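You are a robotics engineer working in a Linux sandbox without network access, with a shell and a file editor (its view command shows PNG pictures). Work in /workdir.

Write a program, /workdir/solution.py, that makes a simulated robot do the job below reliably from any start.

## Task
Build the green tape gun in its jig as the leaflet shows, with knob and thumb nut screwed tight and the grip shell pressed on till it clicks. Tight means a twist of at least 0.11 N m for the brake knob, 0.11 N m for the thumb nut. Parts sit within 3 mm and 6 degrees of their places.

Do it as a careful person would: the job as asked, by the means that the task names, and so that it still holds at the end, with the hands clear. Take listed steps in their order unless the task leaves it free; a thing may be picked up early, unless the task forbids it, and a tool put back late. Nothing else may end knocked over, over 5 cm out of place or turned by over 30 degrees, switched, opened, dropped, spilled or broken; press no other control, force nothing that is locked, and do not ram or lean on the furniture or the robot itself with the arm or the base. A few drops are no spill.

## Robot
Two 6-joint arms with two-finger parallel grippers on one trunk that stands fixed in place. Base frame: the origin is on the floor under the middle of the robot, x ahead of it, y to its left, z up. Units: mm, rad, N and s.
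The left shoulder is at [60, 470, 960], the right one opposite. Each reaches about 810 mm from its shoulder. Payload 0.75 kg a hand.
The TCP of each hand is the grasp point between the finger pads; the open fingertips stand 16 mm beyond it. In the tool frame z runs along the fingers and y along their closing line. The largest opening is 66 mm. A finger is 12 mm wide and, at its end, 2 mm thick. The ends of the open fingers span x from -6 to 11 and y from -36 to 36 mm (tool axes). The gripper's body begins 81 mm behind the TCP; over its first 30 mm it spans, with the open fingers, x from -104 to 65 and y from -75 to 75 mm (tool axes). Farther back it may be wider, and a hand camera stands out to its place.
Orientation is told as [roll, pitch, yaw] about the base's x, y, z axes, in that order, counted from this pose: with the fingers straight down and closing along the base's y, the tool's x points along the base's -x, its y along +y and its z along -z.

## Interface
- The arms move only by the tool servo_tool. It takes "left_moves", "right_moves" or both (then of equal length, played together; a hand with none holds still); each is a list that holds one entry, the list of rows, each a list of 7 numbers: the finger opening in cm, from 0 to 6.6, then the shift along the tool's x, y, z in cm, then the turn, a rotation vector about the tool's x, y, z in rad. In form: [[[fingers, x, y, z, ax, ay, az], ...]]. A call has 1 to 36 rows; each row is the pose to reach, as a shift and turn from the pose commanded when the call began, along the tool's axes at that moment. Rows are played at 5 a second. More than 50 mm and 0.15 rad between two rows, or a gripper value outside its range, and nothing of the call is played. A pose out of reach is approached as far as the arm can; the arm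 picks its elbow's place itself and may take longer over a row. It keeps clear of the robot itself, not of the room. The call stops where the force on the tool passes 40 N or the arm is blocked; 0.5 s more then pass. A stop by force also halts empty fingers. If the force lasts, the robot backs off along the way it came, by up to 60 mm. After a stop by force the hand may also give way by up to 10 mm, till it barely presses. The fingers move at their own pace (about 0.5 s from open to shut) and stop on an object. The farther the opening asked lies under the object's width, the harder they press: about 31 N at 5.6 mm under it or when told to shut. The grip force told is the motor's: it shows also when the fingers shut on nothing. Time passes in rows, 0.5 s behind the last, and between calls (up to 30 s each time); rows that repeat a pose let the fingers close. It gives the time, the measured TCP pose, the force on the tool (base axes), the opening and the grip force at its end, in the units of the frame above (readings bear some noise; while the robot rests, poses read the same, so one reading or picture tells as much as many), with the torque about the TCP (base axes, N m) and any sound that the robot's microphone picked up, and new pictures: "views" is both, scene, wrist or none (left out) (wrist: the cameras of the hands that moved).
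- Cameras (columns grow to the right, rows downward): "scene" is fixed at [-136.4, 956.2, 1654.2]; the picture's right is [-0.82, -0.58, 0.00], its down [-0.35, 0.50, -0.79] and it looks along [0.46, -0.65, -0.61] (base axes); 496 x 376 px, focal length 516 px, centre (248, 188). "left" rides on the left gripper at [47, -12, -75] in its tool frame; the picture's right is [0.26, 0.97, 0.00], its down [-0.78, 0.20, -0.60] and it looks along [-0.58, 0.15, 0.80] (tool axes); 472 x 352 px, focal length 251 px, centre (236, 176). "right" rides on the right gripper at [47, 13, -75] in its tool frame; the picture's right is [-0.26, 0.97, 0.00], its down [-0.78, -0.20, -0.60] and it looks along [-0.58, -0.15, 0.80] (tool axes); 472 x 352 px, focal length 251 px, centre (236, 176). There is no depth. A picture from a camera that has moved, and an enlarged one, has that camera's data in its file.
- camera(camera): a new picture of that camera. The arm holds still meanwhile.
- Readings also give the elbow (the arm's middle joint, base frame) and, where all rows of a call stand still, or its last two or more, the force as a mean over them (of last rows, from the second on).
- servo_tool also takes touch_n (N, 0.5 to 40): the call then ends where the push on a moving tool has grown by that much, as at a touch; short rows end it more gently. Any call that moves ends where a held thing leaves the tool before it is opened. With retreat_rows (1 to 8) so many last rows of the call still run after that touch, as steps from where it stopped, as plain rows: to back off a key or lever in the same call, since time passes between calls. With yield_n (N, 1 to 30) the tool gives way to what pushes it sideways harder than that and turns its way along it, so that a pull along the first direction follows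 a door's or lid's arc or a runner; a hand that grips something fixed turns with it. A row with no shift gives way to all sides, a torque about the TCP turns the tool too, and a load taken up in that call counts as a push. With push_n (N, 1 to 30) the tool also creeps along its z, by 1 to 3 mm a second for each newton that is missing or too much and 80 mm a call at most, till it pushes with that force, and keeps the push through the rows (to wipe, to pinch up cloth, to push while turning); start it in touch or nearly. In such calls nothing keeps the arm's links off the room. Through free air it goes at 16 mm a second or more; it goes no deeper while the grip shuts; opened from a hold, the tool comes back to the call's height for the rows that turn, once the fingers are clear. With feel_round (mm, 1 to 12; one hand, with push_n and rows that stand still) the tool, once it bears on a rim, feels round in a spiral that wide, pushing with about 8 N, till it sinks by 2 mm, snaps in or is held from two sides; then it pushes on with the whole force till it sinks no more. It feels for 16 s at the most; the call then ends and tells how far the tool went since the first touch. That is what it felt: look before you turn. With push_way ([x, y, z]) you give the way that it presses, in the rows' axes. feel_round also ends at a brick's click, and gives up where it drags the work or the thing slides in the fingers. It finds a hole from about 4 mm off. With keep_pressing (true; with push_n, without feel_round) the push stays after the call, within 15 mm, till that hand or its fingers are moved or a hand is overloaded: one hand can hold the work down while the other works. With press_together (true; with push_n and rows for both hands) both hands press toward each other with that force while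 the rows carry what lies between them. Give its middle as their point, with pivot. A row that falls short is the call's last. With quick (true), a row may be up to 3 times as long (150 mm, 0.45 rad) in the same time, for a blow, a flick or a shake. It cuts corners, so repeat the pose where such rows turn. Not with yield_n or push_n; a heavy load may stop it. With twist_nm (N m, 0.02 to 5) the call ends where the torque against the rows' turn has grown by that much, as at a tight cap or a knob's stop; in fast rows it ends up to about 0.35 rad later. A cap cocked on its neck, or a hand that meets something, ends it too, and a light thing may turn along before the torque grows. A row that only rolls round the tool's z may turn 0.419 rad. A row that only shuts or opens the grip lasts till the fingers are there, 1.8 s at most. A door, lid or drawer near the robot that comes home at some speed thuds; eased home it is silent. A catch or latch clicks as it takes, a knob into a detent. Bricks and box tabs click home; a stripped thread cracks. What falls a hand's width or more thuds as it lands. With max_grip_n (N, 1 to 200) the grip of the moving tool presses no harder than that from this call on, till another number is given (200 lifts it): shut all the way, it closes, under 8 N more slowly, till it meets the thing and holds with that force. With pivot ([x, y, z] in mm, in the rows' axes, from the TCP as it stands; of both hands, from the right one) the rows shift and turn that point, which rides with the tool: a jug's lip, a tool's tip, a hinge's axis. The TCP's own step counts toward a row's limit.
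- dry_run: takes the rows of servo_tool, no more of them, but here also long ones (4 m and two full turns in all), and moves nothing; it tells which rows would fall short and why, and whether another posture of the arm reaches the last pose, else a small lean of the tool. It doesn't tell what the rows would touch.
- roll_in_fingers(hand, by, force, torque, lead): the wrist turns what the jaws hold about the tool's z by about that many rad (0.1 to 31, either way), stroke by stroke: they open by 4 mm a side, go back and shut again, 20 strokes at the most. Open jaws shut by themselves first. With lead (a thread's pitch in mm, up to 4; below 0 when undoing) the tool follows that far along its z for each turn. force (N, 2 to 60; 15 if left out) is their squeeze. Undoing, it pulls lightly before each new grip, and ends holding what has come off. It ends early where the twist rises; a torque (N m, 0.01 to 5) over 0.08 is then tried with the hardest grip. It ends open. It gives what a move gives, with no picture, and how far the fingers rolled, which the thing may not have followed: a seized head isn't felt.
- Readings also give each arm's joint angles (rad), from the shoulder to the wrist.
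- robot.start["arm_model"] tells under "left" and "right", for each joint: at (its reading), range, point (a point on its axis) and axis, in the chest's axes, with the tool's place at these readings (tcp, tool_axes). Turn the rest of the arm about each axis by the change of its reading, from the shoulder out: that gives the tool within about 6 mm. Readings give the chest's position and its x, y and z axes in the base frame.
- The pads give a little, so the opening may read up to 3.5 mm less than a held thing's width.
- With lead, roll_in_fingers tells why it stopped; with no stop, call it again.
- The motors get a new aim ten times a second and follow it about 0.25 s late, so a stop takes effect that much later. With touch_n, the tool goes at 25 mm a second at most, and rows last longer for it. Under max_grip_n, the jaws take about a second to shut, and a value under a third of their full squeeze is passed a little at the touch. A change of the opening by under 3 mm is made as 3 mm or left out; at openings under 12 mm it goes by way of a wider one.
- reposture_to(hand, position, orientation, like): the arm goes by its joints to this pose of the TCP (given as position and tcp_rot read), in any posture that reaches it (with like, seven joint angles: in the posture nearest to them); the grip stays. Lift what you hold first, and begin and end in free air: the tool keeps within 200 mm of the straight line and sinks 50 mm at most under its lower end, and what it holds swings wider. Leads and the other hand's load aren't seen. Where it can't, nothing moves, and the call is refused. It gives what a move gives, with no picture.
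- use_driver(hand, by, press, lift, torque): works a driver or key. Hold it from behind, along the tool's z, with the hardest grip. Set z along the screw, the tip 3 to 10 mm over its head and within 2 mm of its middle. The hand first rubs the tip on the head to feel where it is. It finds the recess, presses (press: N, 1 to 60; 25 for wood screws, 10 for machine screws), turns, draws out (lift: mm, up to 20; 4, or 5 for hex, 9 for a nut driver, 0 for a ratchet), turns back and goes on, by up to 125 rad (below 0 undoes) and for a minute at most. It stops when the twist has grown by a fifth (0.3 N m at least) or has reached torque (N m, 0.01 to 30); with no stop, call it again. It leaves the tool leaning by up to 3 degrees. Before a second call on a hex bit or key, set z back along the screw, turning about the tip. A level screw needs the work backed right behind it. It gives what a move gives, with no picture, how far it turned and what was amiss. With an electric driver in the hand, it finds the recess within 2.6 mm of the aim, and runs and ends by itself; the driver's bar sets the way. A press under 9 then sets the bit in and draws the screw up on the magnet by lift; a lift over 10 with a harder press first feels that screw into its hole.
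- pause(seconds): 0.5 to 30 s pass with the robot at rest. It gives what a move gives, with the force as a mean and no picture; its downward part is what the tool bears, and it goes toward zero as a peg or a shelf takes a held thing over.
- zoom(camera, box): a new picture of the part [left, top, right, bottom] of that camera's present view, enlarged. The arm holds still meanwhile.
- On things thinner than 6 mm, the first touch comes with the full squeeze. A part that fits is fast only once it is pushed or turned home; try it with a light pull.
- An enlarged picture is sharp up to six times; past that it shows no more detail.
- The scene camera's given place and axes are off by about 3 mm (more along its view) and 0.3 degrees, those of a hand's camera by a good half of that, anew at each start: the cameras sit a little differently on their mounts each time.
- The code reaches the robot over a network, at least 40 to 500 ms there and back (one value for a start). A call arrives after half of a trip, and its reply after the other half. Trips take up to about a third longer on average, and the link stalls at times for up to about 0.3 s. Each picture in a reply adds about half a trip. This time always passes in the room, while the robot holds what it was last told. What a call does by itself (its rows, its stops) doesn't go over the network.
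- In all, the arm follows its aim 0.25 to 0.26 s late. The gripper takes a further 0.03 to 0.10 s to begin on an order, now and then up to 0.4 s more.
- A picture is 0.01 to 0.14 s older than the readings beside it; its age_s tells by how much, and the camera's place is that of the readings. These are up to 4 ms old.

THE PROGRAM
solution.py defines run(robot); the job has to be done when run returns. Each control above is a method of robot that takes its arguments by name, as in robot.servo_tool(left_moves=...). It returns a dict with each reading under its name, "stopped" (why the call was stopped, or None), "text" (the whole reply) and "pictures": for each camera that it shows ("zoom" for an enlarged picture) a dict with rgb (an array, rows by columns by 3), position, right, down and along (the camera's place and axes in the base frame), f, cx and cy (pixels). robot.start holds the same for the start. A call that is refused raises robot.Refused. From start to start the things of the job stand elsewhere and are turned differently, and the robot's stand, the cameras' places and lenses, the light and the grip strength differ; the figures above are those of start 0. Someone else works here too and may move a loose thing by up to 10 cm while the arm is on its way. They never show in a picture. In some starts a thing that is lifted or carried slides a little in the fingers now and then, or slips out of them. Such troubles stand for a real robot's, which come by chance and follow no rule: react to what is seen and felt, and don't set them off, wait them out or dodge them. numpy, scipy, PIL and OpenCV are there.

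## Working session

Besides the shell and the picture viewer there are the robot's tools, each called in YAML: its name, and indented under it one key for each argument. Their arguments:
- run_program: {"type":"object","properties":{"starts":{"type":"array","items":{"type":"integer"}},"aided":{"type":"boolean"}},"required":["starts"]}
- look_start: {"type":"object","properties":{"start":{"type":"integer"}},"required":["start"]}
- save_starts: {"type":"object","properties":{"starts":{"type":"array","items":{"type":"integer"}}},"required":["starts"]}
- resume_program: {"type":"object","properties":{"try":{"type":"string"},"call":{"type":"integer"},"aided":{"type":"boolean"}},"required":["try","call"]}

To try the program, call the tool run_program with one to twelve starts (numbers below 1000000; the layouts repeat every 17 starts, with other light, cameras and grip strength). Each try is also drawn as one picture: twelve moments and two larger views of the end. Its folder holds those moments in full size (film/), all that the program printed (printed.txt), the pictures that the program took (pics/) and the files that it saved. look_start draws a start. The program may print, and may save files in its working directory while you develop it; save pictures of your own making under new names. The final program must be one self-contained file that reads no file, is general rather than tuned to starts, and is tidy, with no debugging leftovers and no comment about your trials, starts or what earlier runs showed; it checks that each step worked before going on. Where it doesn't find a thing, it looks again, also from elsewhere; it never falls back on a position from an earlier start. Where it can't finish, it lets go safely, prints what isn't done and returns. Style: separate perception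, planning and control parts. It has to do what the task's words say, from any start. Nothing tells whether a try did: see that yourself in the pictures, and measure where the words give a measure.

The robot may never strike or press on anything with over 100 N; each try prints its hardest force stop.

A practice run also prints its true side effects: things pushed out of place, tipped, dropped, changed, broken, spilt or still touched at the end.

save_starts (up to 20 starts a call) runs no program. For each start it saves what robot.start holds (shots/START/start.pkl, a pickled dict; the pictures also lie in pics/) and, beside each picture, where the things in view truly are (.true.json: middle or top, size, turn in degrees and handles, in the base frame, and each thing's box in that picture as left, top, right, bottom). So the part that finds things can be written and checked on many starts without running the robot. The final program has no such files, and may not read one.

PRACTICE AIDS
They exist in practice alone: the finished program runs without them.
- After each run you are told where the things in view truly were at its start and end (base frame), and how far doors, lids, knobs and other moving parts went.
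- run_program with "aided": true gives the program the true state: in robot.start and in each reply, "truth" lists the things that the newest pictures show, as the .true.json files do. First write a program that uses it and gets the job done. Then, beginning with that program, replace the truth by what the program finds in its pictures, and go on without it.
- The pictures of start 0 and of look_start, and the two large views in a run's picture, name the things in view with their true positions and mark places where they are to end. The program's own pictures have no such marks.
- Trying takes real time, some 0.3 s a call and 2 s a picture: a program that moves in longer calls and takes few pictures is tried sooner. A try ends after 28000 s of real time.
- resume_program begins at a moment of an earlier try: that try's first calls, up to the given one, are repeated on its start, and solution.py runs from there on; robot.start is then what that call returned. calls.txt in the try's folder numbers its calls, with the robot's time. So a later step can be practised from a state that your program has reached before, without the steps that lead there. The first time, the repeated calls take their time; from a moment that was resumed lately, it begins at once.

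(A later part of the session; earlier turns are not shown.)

```bash
cd /workdir; ls; wc -l src/* dev/*.py; cat solution.py
```

```text
dev
kin0.py
mont.py
pics
runs
shots
solution.py
src
start0
tmp
   94 src/10_geometry.py
  131 src/20_shapes.py
  199 src/30_fit.py
   59 dev/ba.py
   34 dev/dv.py
   47 dev/k.py
   29 dev/ld.py
  108 dev/pm.py
   15 dev/t1.py
   22 dev/t2.py
   18 dev/t3.py
    6 dev/t4.py
   23 dev/t5.py
   37 dev/t6.py
   32 dev/t7.py
   27 dev/t8.py
  881 total
import sys; sys.path.insert(0,'/workdir/dev')
from dv import *
np.set_printoptions(precision=1,suppress=True,linewidth=200)
def run(robot):
    D=Dev(robot); h='left'; rng=np.random.default_rng(0)
    S={}
    def play(qs,g=6.6,**k):
        rows=[]
        for q in qs:
            M=inv(S['c'])@fk(h,q); rows.append([g,*(M[:3,3]/10),*Rot.from_matrix(M[:3,:3]).as_rotvec()])
        r=D.call('servo_tool',**{h+'_moves':[[[float(x) for x in r] for r in rows]]},**k); S['c']=fk(h,qs[-1]); D.log[-1]['qs']=np.array(qs)
        return ik(h,pose(r,h))
    w=np.array([3,12,-10,6,7,6])*1e-3
    for T in (tool([590,40,900],-39,42),):
        D.repost(h,T); S['c']=T; q0=ik(h,T); print(q0*57.3)
        for mode in ('none','fast','slow','slow2'):
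            E=[];X=[]
            for t in range(7):
                play([q0+rng.choice([-1,1],6)*.026]*2)
                qs=[q0,q0]
                if mode=='fast': qs+=[q0+w*a*(-1)**i for i,a in enumerate(np.linspace(2.6,0.3,14))]
                if mode=='slow': qs+=[q0+w*a*(-1)**i for i,a in enumerate(np.linspace(2.0,0.5,8)) for _ in range(2)]
                if mode=='slow2': qs+=[q0+w*a*(-1)**i for i,a in enumerate(np.linspace(2.0,0.5,16)) for _ in range(2)]
                q=play(qs+[q0]); E.append((q-q0)*1e3); X.append(pose(D.r,h)[:3,3]-T[:3,3])
            print(mode,'mean',np.mean(E,0),'sd',np.std(E,0),'xyz',np.mean(X,0),np.std(X,0))
        for j in range(6):
            out=[]; q=q0.copy()
            for s in [1]*8+[-1]*12+[1]*4:
                q[j]+=s*w[j]*.6; out.append((play([q])-q0)[j]*1e3)
            print(j,np.array(out))
    D.repost('left',tool([400,70,1000],-90,90)); D.repost('right',tool([400,-70,1000],90,90,90))
    print(robot.dry_run(left_moves=[[[3,0,0,z,0,0,0] for z in (2,4,6,8,10,11,12)]])['text'])
    for i in range(6):
        r=D.rel('left',T_(None,[0,0,20]),grip=4); print(r['left_position'],r['right_position'],r['stopped'],r['text'][:60].replace('\n','|'))
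    D.call('camera',camera='left');D.call('camera',camera='right')
    D.save()
```

```bash
cd /workdir; cat src/10_geometry.py src/20_shapes.py src/30_fit.py
```

```text
# ======================================================================
# Geometry: rigid transforms (4 x 4, mm) and the arms' kinematics
# ======================================================================

UP = np.array([0.0, 0.0, 1.0])
TOOL_DOWN = np.diag([-1.0, 1.0, -1.0])


def rigid(rotation=None, shift=None):
    pose = np.eye(4)
    if rotation is not None:
        pose[:3, :3] = rotation
    if shift is not None:
        pose[:3, 3] = shift
    return pose


def inverse(pose):
    return rigid(pose[:3, :3].T, -pose[:3, :3].T @ pose[:3, 3])


def apply(pose, points):
    return np.asarray(points, float) @ pose[:3, :3].T + pose[:3, 3]


def shifted(pose, shift):
    """The pose moved along the base's axes."""
    return rigid(pose[:3, :3], pose[:3, 3] + shift)


def unit(vectors):
    vectors = np.asarray(vectors, float)
    return vectors / (np.linalg.norm(vectors, axis=-1, keepdims=True) + 1e-12)


def rotation(vector):
    return cv2.Rodrigues(np.asarray(vector, float))[0]


def rotation_vector(matrix):
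    return Rotation.from_matrix(matrix[:3, :3]).as_rotvec()


def rot_x(degrees):
    return rotation([np.radians(degrees), 0, 0])


def rot_y(degrees):
    return rotation([0, np.radians(degrees), 0])


def rot_z(degrees):
    return rotation([0, 0, np.radians(degrees)])


def rotation_between(a, b):
    """The smallest rotation that takes direction a to direction b."""
    a, b = unit(a), unit(b)
    axis = np.cross(a, b)
    if np.linalg.norm(axis) < 1e-9:
        axis = np.cross(a, [0.6, 0.48, 0.64])
    return rotation(unit(axis) * np.arccos(np.clip(a @ b, -1, 1)))


def angle_between(a, b):
    return np.degrees(np.arccos(np.clip(unit(a) @ unit(b), -1, 1)))


def nudged(pose, twist):
    """The pose shifted by twist[:3] and turned about its origin by twist[3:]."""
    return rigid(rotation(twist[3:]) @ pose[:3, :3], pose[:3, 3] + twist[:3])


def difference(pose, origin):
    """The twist with which nudged() takes origin to pose."""
    turn = rotation_vector(pose[:3, :3] @ origin[:3, :3].T)
    return np.concatenate([pose[:3, 3] - origin[:3, 3], turn])


def gap(pose, other):
    """Distance (mm) and angle (degrees) between two poses."""
    twist = difference(pose, other)
    return np.linalg.norm(twist[:3]), np.degrees(np.linalg.norm(twist[3:]))


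def blend(first, last, share):
    return nudged(first, share * difference(last, first))


def tool_rotation(heading, lean, roll=0.0):
    """Fingers down, leaned towards the heading, then rolled (degrees)."""
    return rot_z(heading) @ rot_y(-lean) @ TOOL_DOWN @ rot_z(roll)


# ======================================================================
# Shapes: solids, meshes and the models of everything in the job
# ======================================================================


class Solid:
    """Rings of equally many corners, joined into a closed surface."""

    def __init__(self, rings, colours, drawn=True):
        self.rings = np.array(rings, float)
        bands = len(self.rings) + 1
        self.colours = [colours] * bands if isinstance(colours, str) else colours
        self.drawn = drawn

    def moved(self, pose):
        return Solid(apply(pose, self.rings), self.colours, self.drawn)


def circle(radius, centre=(0, 0), sides=24):
    turn = np.arange(sides) * 2 * np.pi / sides
    return np.c_[np.cos(turn), np.sin(turn)] * radius + centre


def rectangle(length, width, centre=(0, 0), degrees=0.0):
    corners = np.array([[1, 1], [-1, 1], [-1, -1], [1, -1]]) * [length, width] / 2
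    return corners @ rot_z(degrees)[:2, :2].T + centre


def rounded(outline, radii, steps=4):
    """A polygon with its corners replaced by arcs."""
    outline = np.asarray(outline, float)
    points = []
    for i, radius in enumerate(np.broadcast_to(radii, len(outline))):
        corner = outline[i]
        if radius == 0:
            points.append(corner)
            continue
        back = unit(outline[i - 1] - corner)
        ahead = unit(outline[(i + 1) % len(outline)] - corner)
        half = np.arccos(back @ ahead) / 2
        centre = corner + unit(back + ahead) * radius / np.sin(half)
        first = corner + back * radius / np.tan(half) - centre
        last = corner + ahead * radius / np.tan(half) - centre
        for share in np.linspace(0, 1, steps + 1):
            points.append(centre + radius * unit(first + share * (last - first)))
    return np.array(points)


def level(outline, z):
    return np.c_[outline, np.full(len(outline), float(z))]


def prism(outline, bottom, top, colour, drawn=True):
    """An anticlockwise outline, extruded along z."""
    return Solid([level(outline, bottom), level(outline, top)], colour, drawn)


def lathe(profile, colours, centre=(0, 0), sides=24, drawn=True):
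    """A profile of (radius, z) points, from the underside round to the top."""
    return Solid([level(circle(r, centre, sides), z) for r, z in profile], colours, drawn)


def decal(outline, z, colour, facing=1):
    """A flat mark on a face: a hole, a label or an inlay."""
    return Solid([level(outline[::facing], z + 0.05 * facing)], colour)


class Mesh:
    """Triangles for occlusion and colour, and points along every edge."""

    CREASE = np.cos(np.radians(38))

    def __init__(self, solids, spacing=1.5):
        corners, triangles, colours, edges, normals, sides = [], [], [], [], [], []
        for solid in solids:
            self._add(solid, corners, triangles, colours, edges, normals, sides)
        self.corners = np.array(corners)
        self.triangles = np.array(triangles)
        self.colours = np.array([COLOUR_NAMES.index(c) for c in colours])
        self.edges = np.array(edges).reshape(-1, 2)
        spans = np.diff(self.corners[self.edges], axis=1)[:, 0]
        counts = np.ceil(np.linalg.norm(spans, axis=1) / spacing - 1e-6).astype(int)
        self.edge_of = np.repeat(np.arange(len(counts)), counts)
        self.share = np.concatenate([(np.arange(n) + 0.5) / n for n in counts if n])
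        self.points = (self.corners[self.edges[self.edge_of, 0]]
                       + spans[self.edge_of] * self.share[:, None])
        self.tangents = unit(spans)[self.edge_of]
        self.normals = np.array(normals)[self.edge_of]
        self.sides = np.array([[COLOUR_NAMES.index(c) for c in s] for s in sides])[self.edge_of]
        self.creased = ((self.normals[:, 0] * self.normals[:, 1]).sum(1) < self.CREASE) | (
            self.sides[:, 0] != self.sides[:, 1])
        low, high = self.corners.min(0), self.corners.max(0)
        self.centre, self.radius = (low + high) / 2, np.linalg.norm(high - low) / 2

    @staticmethod
    def _add(solid, corners, triangles, colours, edges, normals, sides):
        rings = solid.rings
        count, size = rings.shape[:2]
        index = len(corners) + np.arange(count * size).reshape(count, size)
        after = np.roll(index, -1, axis=1)
        corners.extend(rings.reshape(-1, 3))
        following = np.roll(rings, -1, axis=1)
        caps = unit(np.cross(rings, following).sum(1))
        faces = unit(np.cross(following[1:] - rings[:-1], rings[1:] - following[:-1]))
        below = -caps[0] if count > 1 else caps[0]
        faces = np.concatenate([np.tile(below, (1, size, 1)), faces, np.tile(caps[-1], (1, size, 1))])
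        for ring, colour, order in ((-1, solid.colours[-1], 1), (0, solid.colours[0], -1))[:count]:
            if colour != "open":
                corners.append(rings[ring].mean(0))
                triangles.extend((len(corners) - 1, *(a, b)[::order])
                                 for a, b in zip(index[ring], after[ring]))
                colours.extend([colour] * size)
        for k, i in itertools.product(range(count), range(size)):
            band = k + 1 < count
            if band:
                triangles.append((index[k, i], after[k, i], after[k + 1, i]))
                triangles.append((index[k, i], after[k + 1, i], index[k + 1, i]))
                colours.extend([solid.colours[k + 1]] * 2)
            if not solid.drawn:
                continue
            pair = (solid.colours[k], solid.colours[k + 1]) if count > 1 else (solid.colours[0], "open")
            if count == 1 or "open" not in pair:
                edges.append((index[k, i], after[k, i]))
                normals.append((faces[k, i], faces[k + 1, i]))
                sides.append(pair)
            if band:
                edges.append((index[k, i], index[k + 1, i]))
                normals.append((faces[k + 1, i - 1], faces[k + 1, i]))
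                sides.append((solid.colours[k + 1],) * 2)


# ======================================================================
# Perception: fitting models to the edges in pictures
# ======================================================================


def certainty(mm, degrees):
    """An information matrix from standard deviations along the base's axes."""
    spread = np.r_[np.broadcast_to(mm, 3), np.radians(np.broadcast_to(degrees, 3))]
    return np.diag(1.0 / spread ** 2)


class Placed:
    """A camera or a body: its pose, and what was believed of it beforehand."""

    def __init__(self, pose, prior=None, mesh=None, name=""):
        self.pose = pose.copy()
        self.expected = pose.copy()
        self.prior = prior
        self.mesh = mesh
        self.name = name
        self.spread = None


class Shot:
    """One picture, with the camera it was taken by."""

    def __init__(self, picture, camera):
        self.rgb = picture["rgb"].astype(np.float32)
        self.height, self.width = self.rgb.shape[:2]
        self.f = picture["f"]
        self.middle = np.array([picture["cx"], picture["cy"]]) - 0.5
        self.camera = camera
        self.log = np.log(self.rgb + 18.0)

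    def project(self, points):
        """Pixels of points given in the camera's frame."""
        return self.f * points[..., :2] / np.maximum(points[..., 2:], 1.0) + self.middle

    def pixels(self, points):
        """Pixels of points given in the work's frame."""
        return self.project(apply(inverse(self.camera.pose), points))

    def rays(self, pixels):
        pixels = np.asarray(pixels, float)
        return np.concatenate([(pixels - self.middle) / self.f, np.ones(pixels.shape[:-1] + (1,))], -1)

    def inside(self, pixels, margin=3):
        return ((pixels >= margin) & (pixels <= np.array([self.width, self.height]) - 1 - margin)).all(-1)

    def relative(self, body):
        return inverse(self.camera.pose) @ body.pose

    def sample(self, image, pixels):
        grid = pixels.reshape(len(pixels), -1, 2).astype(np.float32)
        values = cv2.remap(image, grid, None, cv2.INTER_LINEAR, borderMode=cv2.BORDER_REPLICATE)
        return values.reshape(pixels.shape[:-1] + image.shape[2:])


def cast(shot, rays, bodies):
    """Depth, body and colour of the first surface along each ray."""
    depth = np.full(len(rays), np.inf)
    owner = np.full(len(rays), -1)
    colour = np.zeros(len(rays), int)
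    directions = unit(rays)
    for number, body in enumerate(bodies):
        pose, mesh = shot.relative(body), body.mesh
        centre = apply(pose, mesh.centre)
        near = np.flatnonzero(centre @ centre - np.maximum(directions @ centre, 0) ** 2 < mesh.radius ** 2)
        if not len(near):
            continue
        a, b, c = apply(pose, mesh.corners)[mesh.triangles].transpose(1, 0, 2)
        walls = np.array([np.cross(b, a), np.cross(c, b), np.cross(a, c)])
        volume = (walls[0] * c).sum(1)
        facing = np.flatnonzero(volume > 0)
        walls = walls[:, facing]
        some = rays[near].astype(np.float32)
        hit = some @ walls[0].T.astype(np.float32) >= 0
        hit &= some @ walls[1].T.astype(np.float32) >= 0
        hit &= some @ walls[2].T.astype(np.float32) >= 0
        ray, face = np.nonzero(hit)
        reach = volume[facing][face] / np.maximum((rays[near][ray] * walls.sum(0)[face]).sum(1), 1e-9)
        order = np.argsort(-reach)
        ray, face, reach = near[ray[order]], facing[face[order]], reach[order]
        nearer = reach < depth[ray]
        ray = ray[nearer]
        depth[ray], owner[ray], colour[ray] = reach[nearer], number, mesh.colours[face[nearer]]
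    return depth, owner, colour


def visible_edges(shot, body, others, spacing=5.0, limit=450):
    """Indices of the body's edge points that show in the shot, thinned out."""
    pose, mesh = shot.relative(body), body.mesh
    sight = unit(inverse(pose)[:3, 3] - mesh.points)
    facing = (mesh.normals * sight[:, None]).sum(2)
    outline = facing[:, 0] * facing[:, 1] < 0
    ids = np.flatnonzero(outline | (mesh.creased & (facing.min(1) > 0.08)))
    ids = ids[np.abs((mesh.tangents[ids] * sight[ids]).sum(1)) < 0.97]
    points = apply(pose, mesh.points[ids])
    pixels = shot.project(points)
    keep = shot.inside(pixels) & (points[:, 2] > 20)
    ids, points, pixels = ids[keep], points[keep], pixels[keep]
    while True:
        cells = (pixels // spacing).astype(int) @ [1, 1000]
        kept = np.unique(cells, return_index=True)[1]
        if len(kept) <= 2 * limit:
            break
        spacing *= 1.3
    ids, points = ids[kept], points[kept]
    depth = cast(shot, points / points[:, 2:], [body] + [b for b in others if b is not body])[0]
    return ids[depth > points[:, 2] - 1.2]


class Trace:
    """The picture's edges found beside a body's projected edge points."""

    PEAKS = 4

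    def __init__(self, shot, body, others, reach, limit=450):
        self.shot, self.body = shot, body
        self.ids = visible_edges(shot, body, others, limit=limit)
        self.points = body.mesh.points[self.ids]
        self.support = np.zeros(len(self.ids))
        if not len(self.ids):
            return
        pose = shot.relative(body)
        self.pixels = shot.project(apply(pose, self.points))
        along = unit(shot.project(apply(pose, self.points + 0.1 * body.mesh.tangents[self.ids])) - self.pixels)
        self.across = along[:, ::-1] * [1, -1]
        steps = np.arange(-int(reach) - 3, int(reach) + 4)
        line = self.pixels[:, None] + steps[:, None] * self.across[:, None]
        band = line[:, :, None] + np.array([-2.0, -1.0, 0.0, 1.0, 2.0])[:, None] * along[:, None, None]
        profile = shot.sample(shot.log, band).mean(2)
        slope = gaussian_filter1d(profile, 1.0, axis=1, order=1)
        grey = slope.mean(2)
        strength = np.sqrt(grey ** 2 + 2.0 * ((slope - grey[..., None]) ** 2).sum(2))
        left, mid, right = strength[:, :-2], strength[:, 1:-1], strength[:, 2:]
        peak = (mid > left) & (mid >= right) & shot.inside(line[:, 1:-1], 1)
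        offset = steps[1:-1] + 0.5 * (left - right) / np.minimum(left - 2 * mid + right, -1e-9)
        weight = peak * mid ** 2 / (mid ** 2 + 0.035 ** 2)
        rank = np.argsort(-weight * np.exp(-0.5 * (steps[1:-1] / reach) ** 2), axis=1)[:, :self.PEAKS]
        self.weights = np.take_along_axis(weight, rank, 1)
        self.offsets = np.clip(np.take_along_axis(offset, rank, 1), -reach - 3, reach + 3)

    def equations(self, blur):
        """Weighted residuals (pixels) and their gradients by the body's place."""
        shot = self.shot
        world = apply(self.body.pose, self.points)
        local = apply(inverse(shot.camera.pose), world)
        moved = ((shot.project(local) - self.pixels) * self.across).sum(1)
        misses = self.offsets - moved[:, None]
        odds = self.weights * np.exp(-0.5 * (misses / blur) ** 2)
        total = odds.sum(1)
        self.support = total / (total + 0.15)
        residual = (odds * misses).sum(1) / (total + 1e-12)
        depth = np.maximum(local[:, 2:], 1.0)
        slope = np.c_[self.across, -(self.across * local[:, :2]).sum(1, keepdims=True) / depth] * shot.f / depth
        return world, slope @ shot.camera.pose[:3, :3].T, residual, self.support


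def adjust(traces, blurs):
    """Move every camera and body that has a prior so that the edges agree."""
    traces = [t for t in traces if len(t.ids)]
    free = list({id(n): n for t in traces for n in (t.body, t.shot.camera) if n.prior is not None}.values())
    slots = {id(n): slice(6 * i, 6 * i + 6) for i, n in enumerate(free)}
    for blur in blurs:
        normal, pull = np.zeros((6 * len(free),) * 2), np.zeros(6 * len(free))
        for node in free:
            normal[slots[id(node)], slots[id(node)]] = node.prior
            pull[slots[id(node)]] = node.prior @ difference(node.expected, node.pose)
        for trace in traces:
            world, slope, residual, weight = trace.equations(blur)
            rows = np.zeros((len(world), len(pull)))
            for node, sign in ((trace.body, 1), (trace.shot.camera, -1)):
                if id(node) in slots:
                    rows[:, slots[id(node)]] = sign * np.c_[slope, np.cross(world - node.pose[:3, 3], slope)]
            weighted = rows * (weight / (2.0 + blur ** 2))[:, None]
            normal += weighted.T @ rows
            pull += weighted.T @ residual
        if not free:
            return
        step = np.linalg.solve(normal, pull)
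        for node in free:
            node.pose = nudged(node.pose, step[slots[id(node)]])
    for node in free:
        node.spread = np.linalg.inv(normal)[slots[id(node)], slots[id(node)]]


def fit(shots, bodies, others=(), reach=10.0, limit=450):
    """Fit from coarse to fine; returns the last traces."""
    everything = list(bodies) + [b for b in others if b not in bodies]
    while True:
        traces = [Trace(s, b, everything, reach, limit) for s in shots for b in bodies]
        last = reach <= 3.0
        adjust(traces, np.geomspace(reach / 2, 0.8 if last else reach / 4.5, 5))
        if last:
            return traces
        reach = max(reach / 2, 3.0)
```

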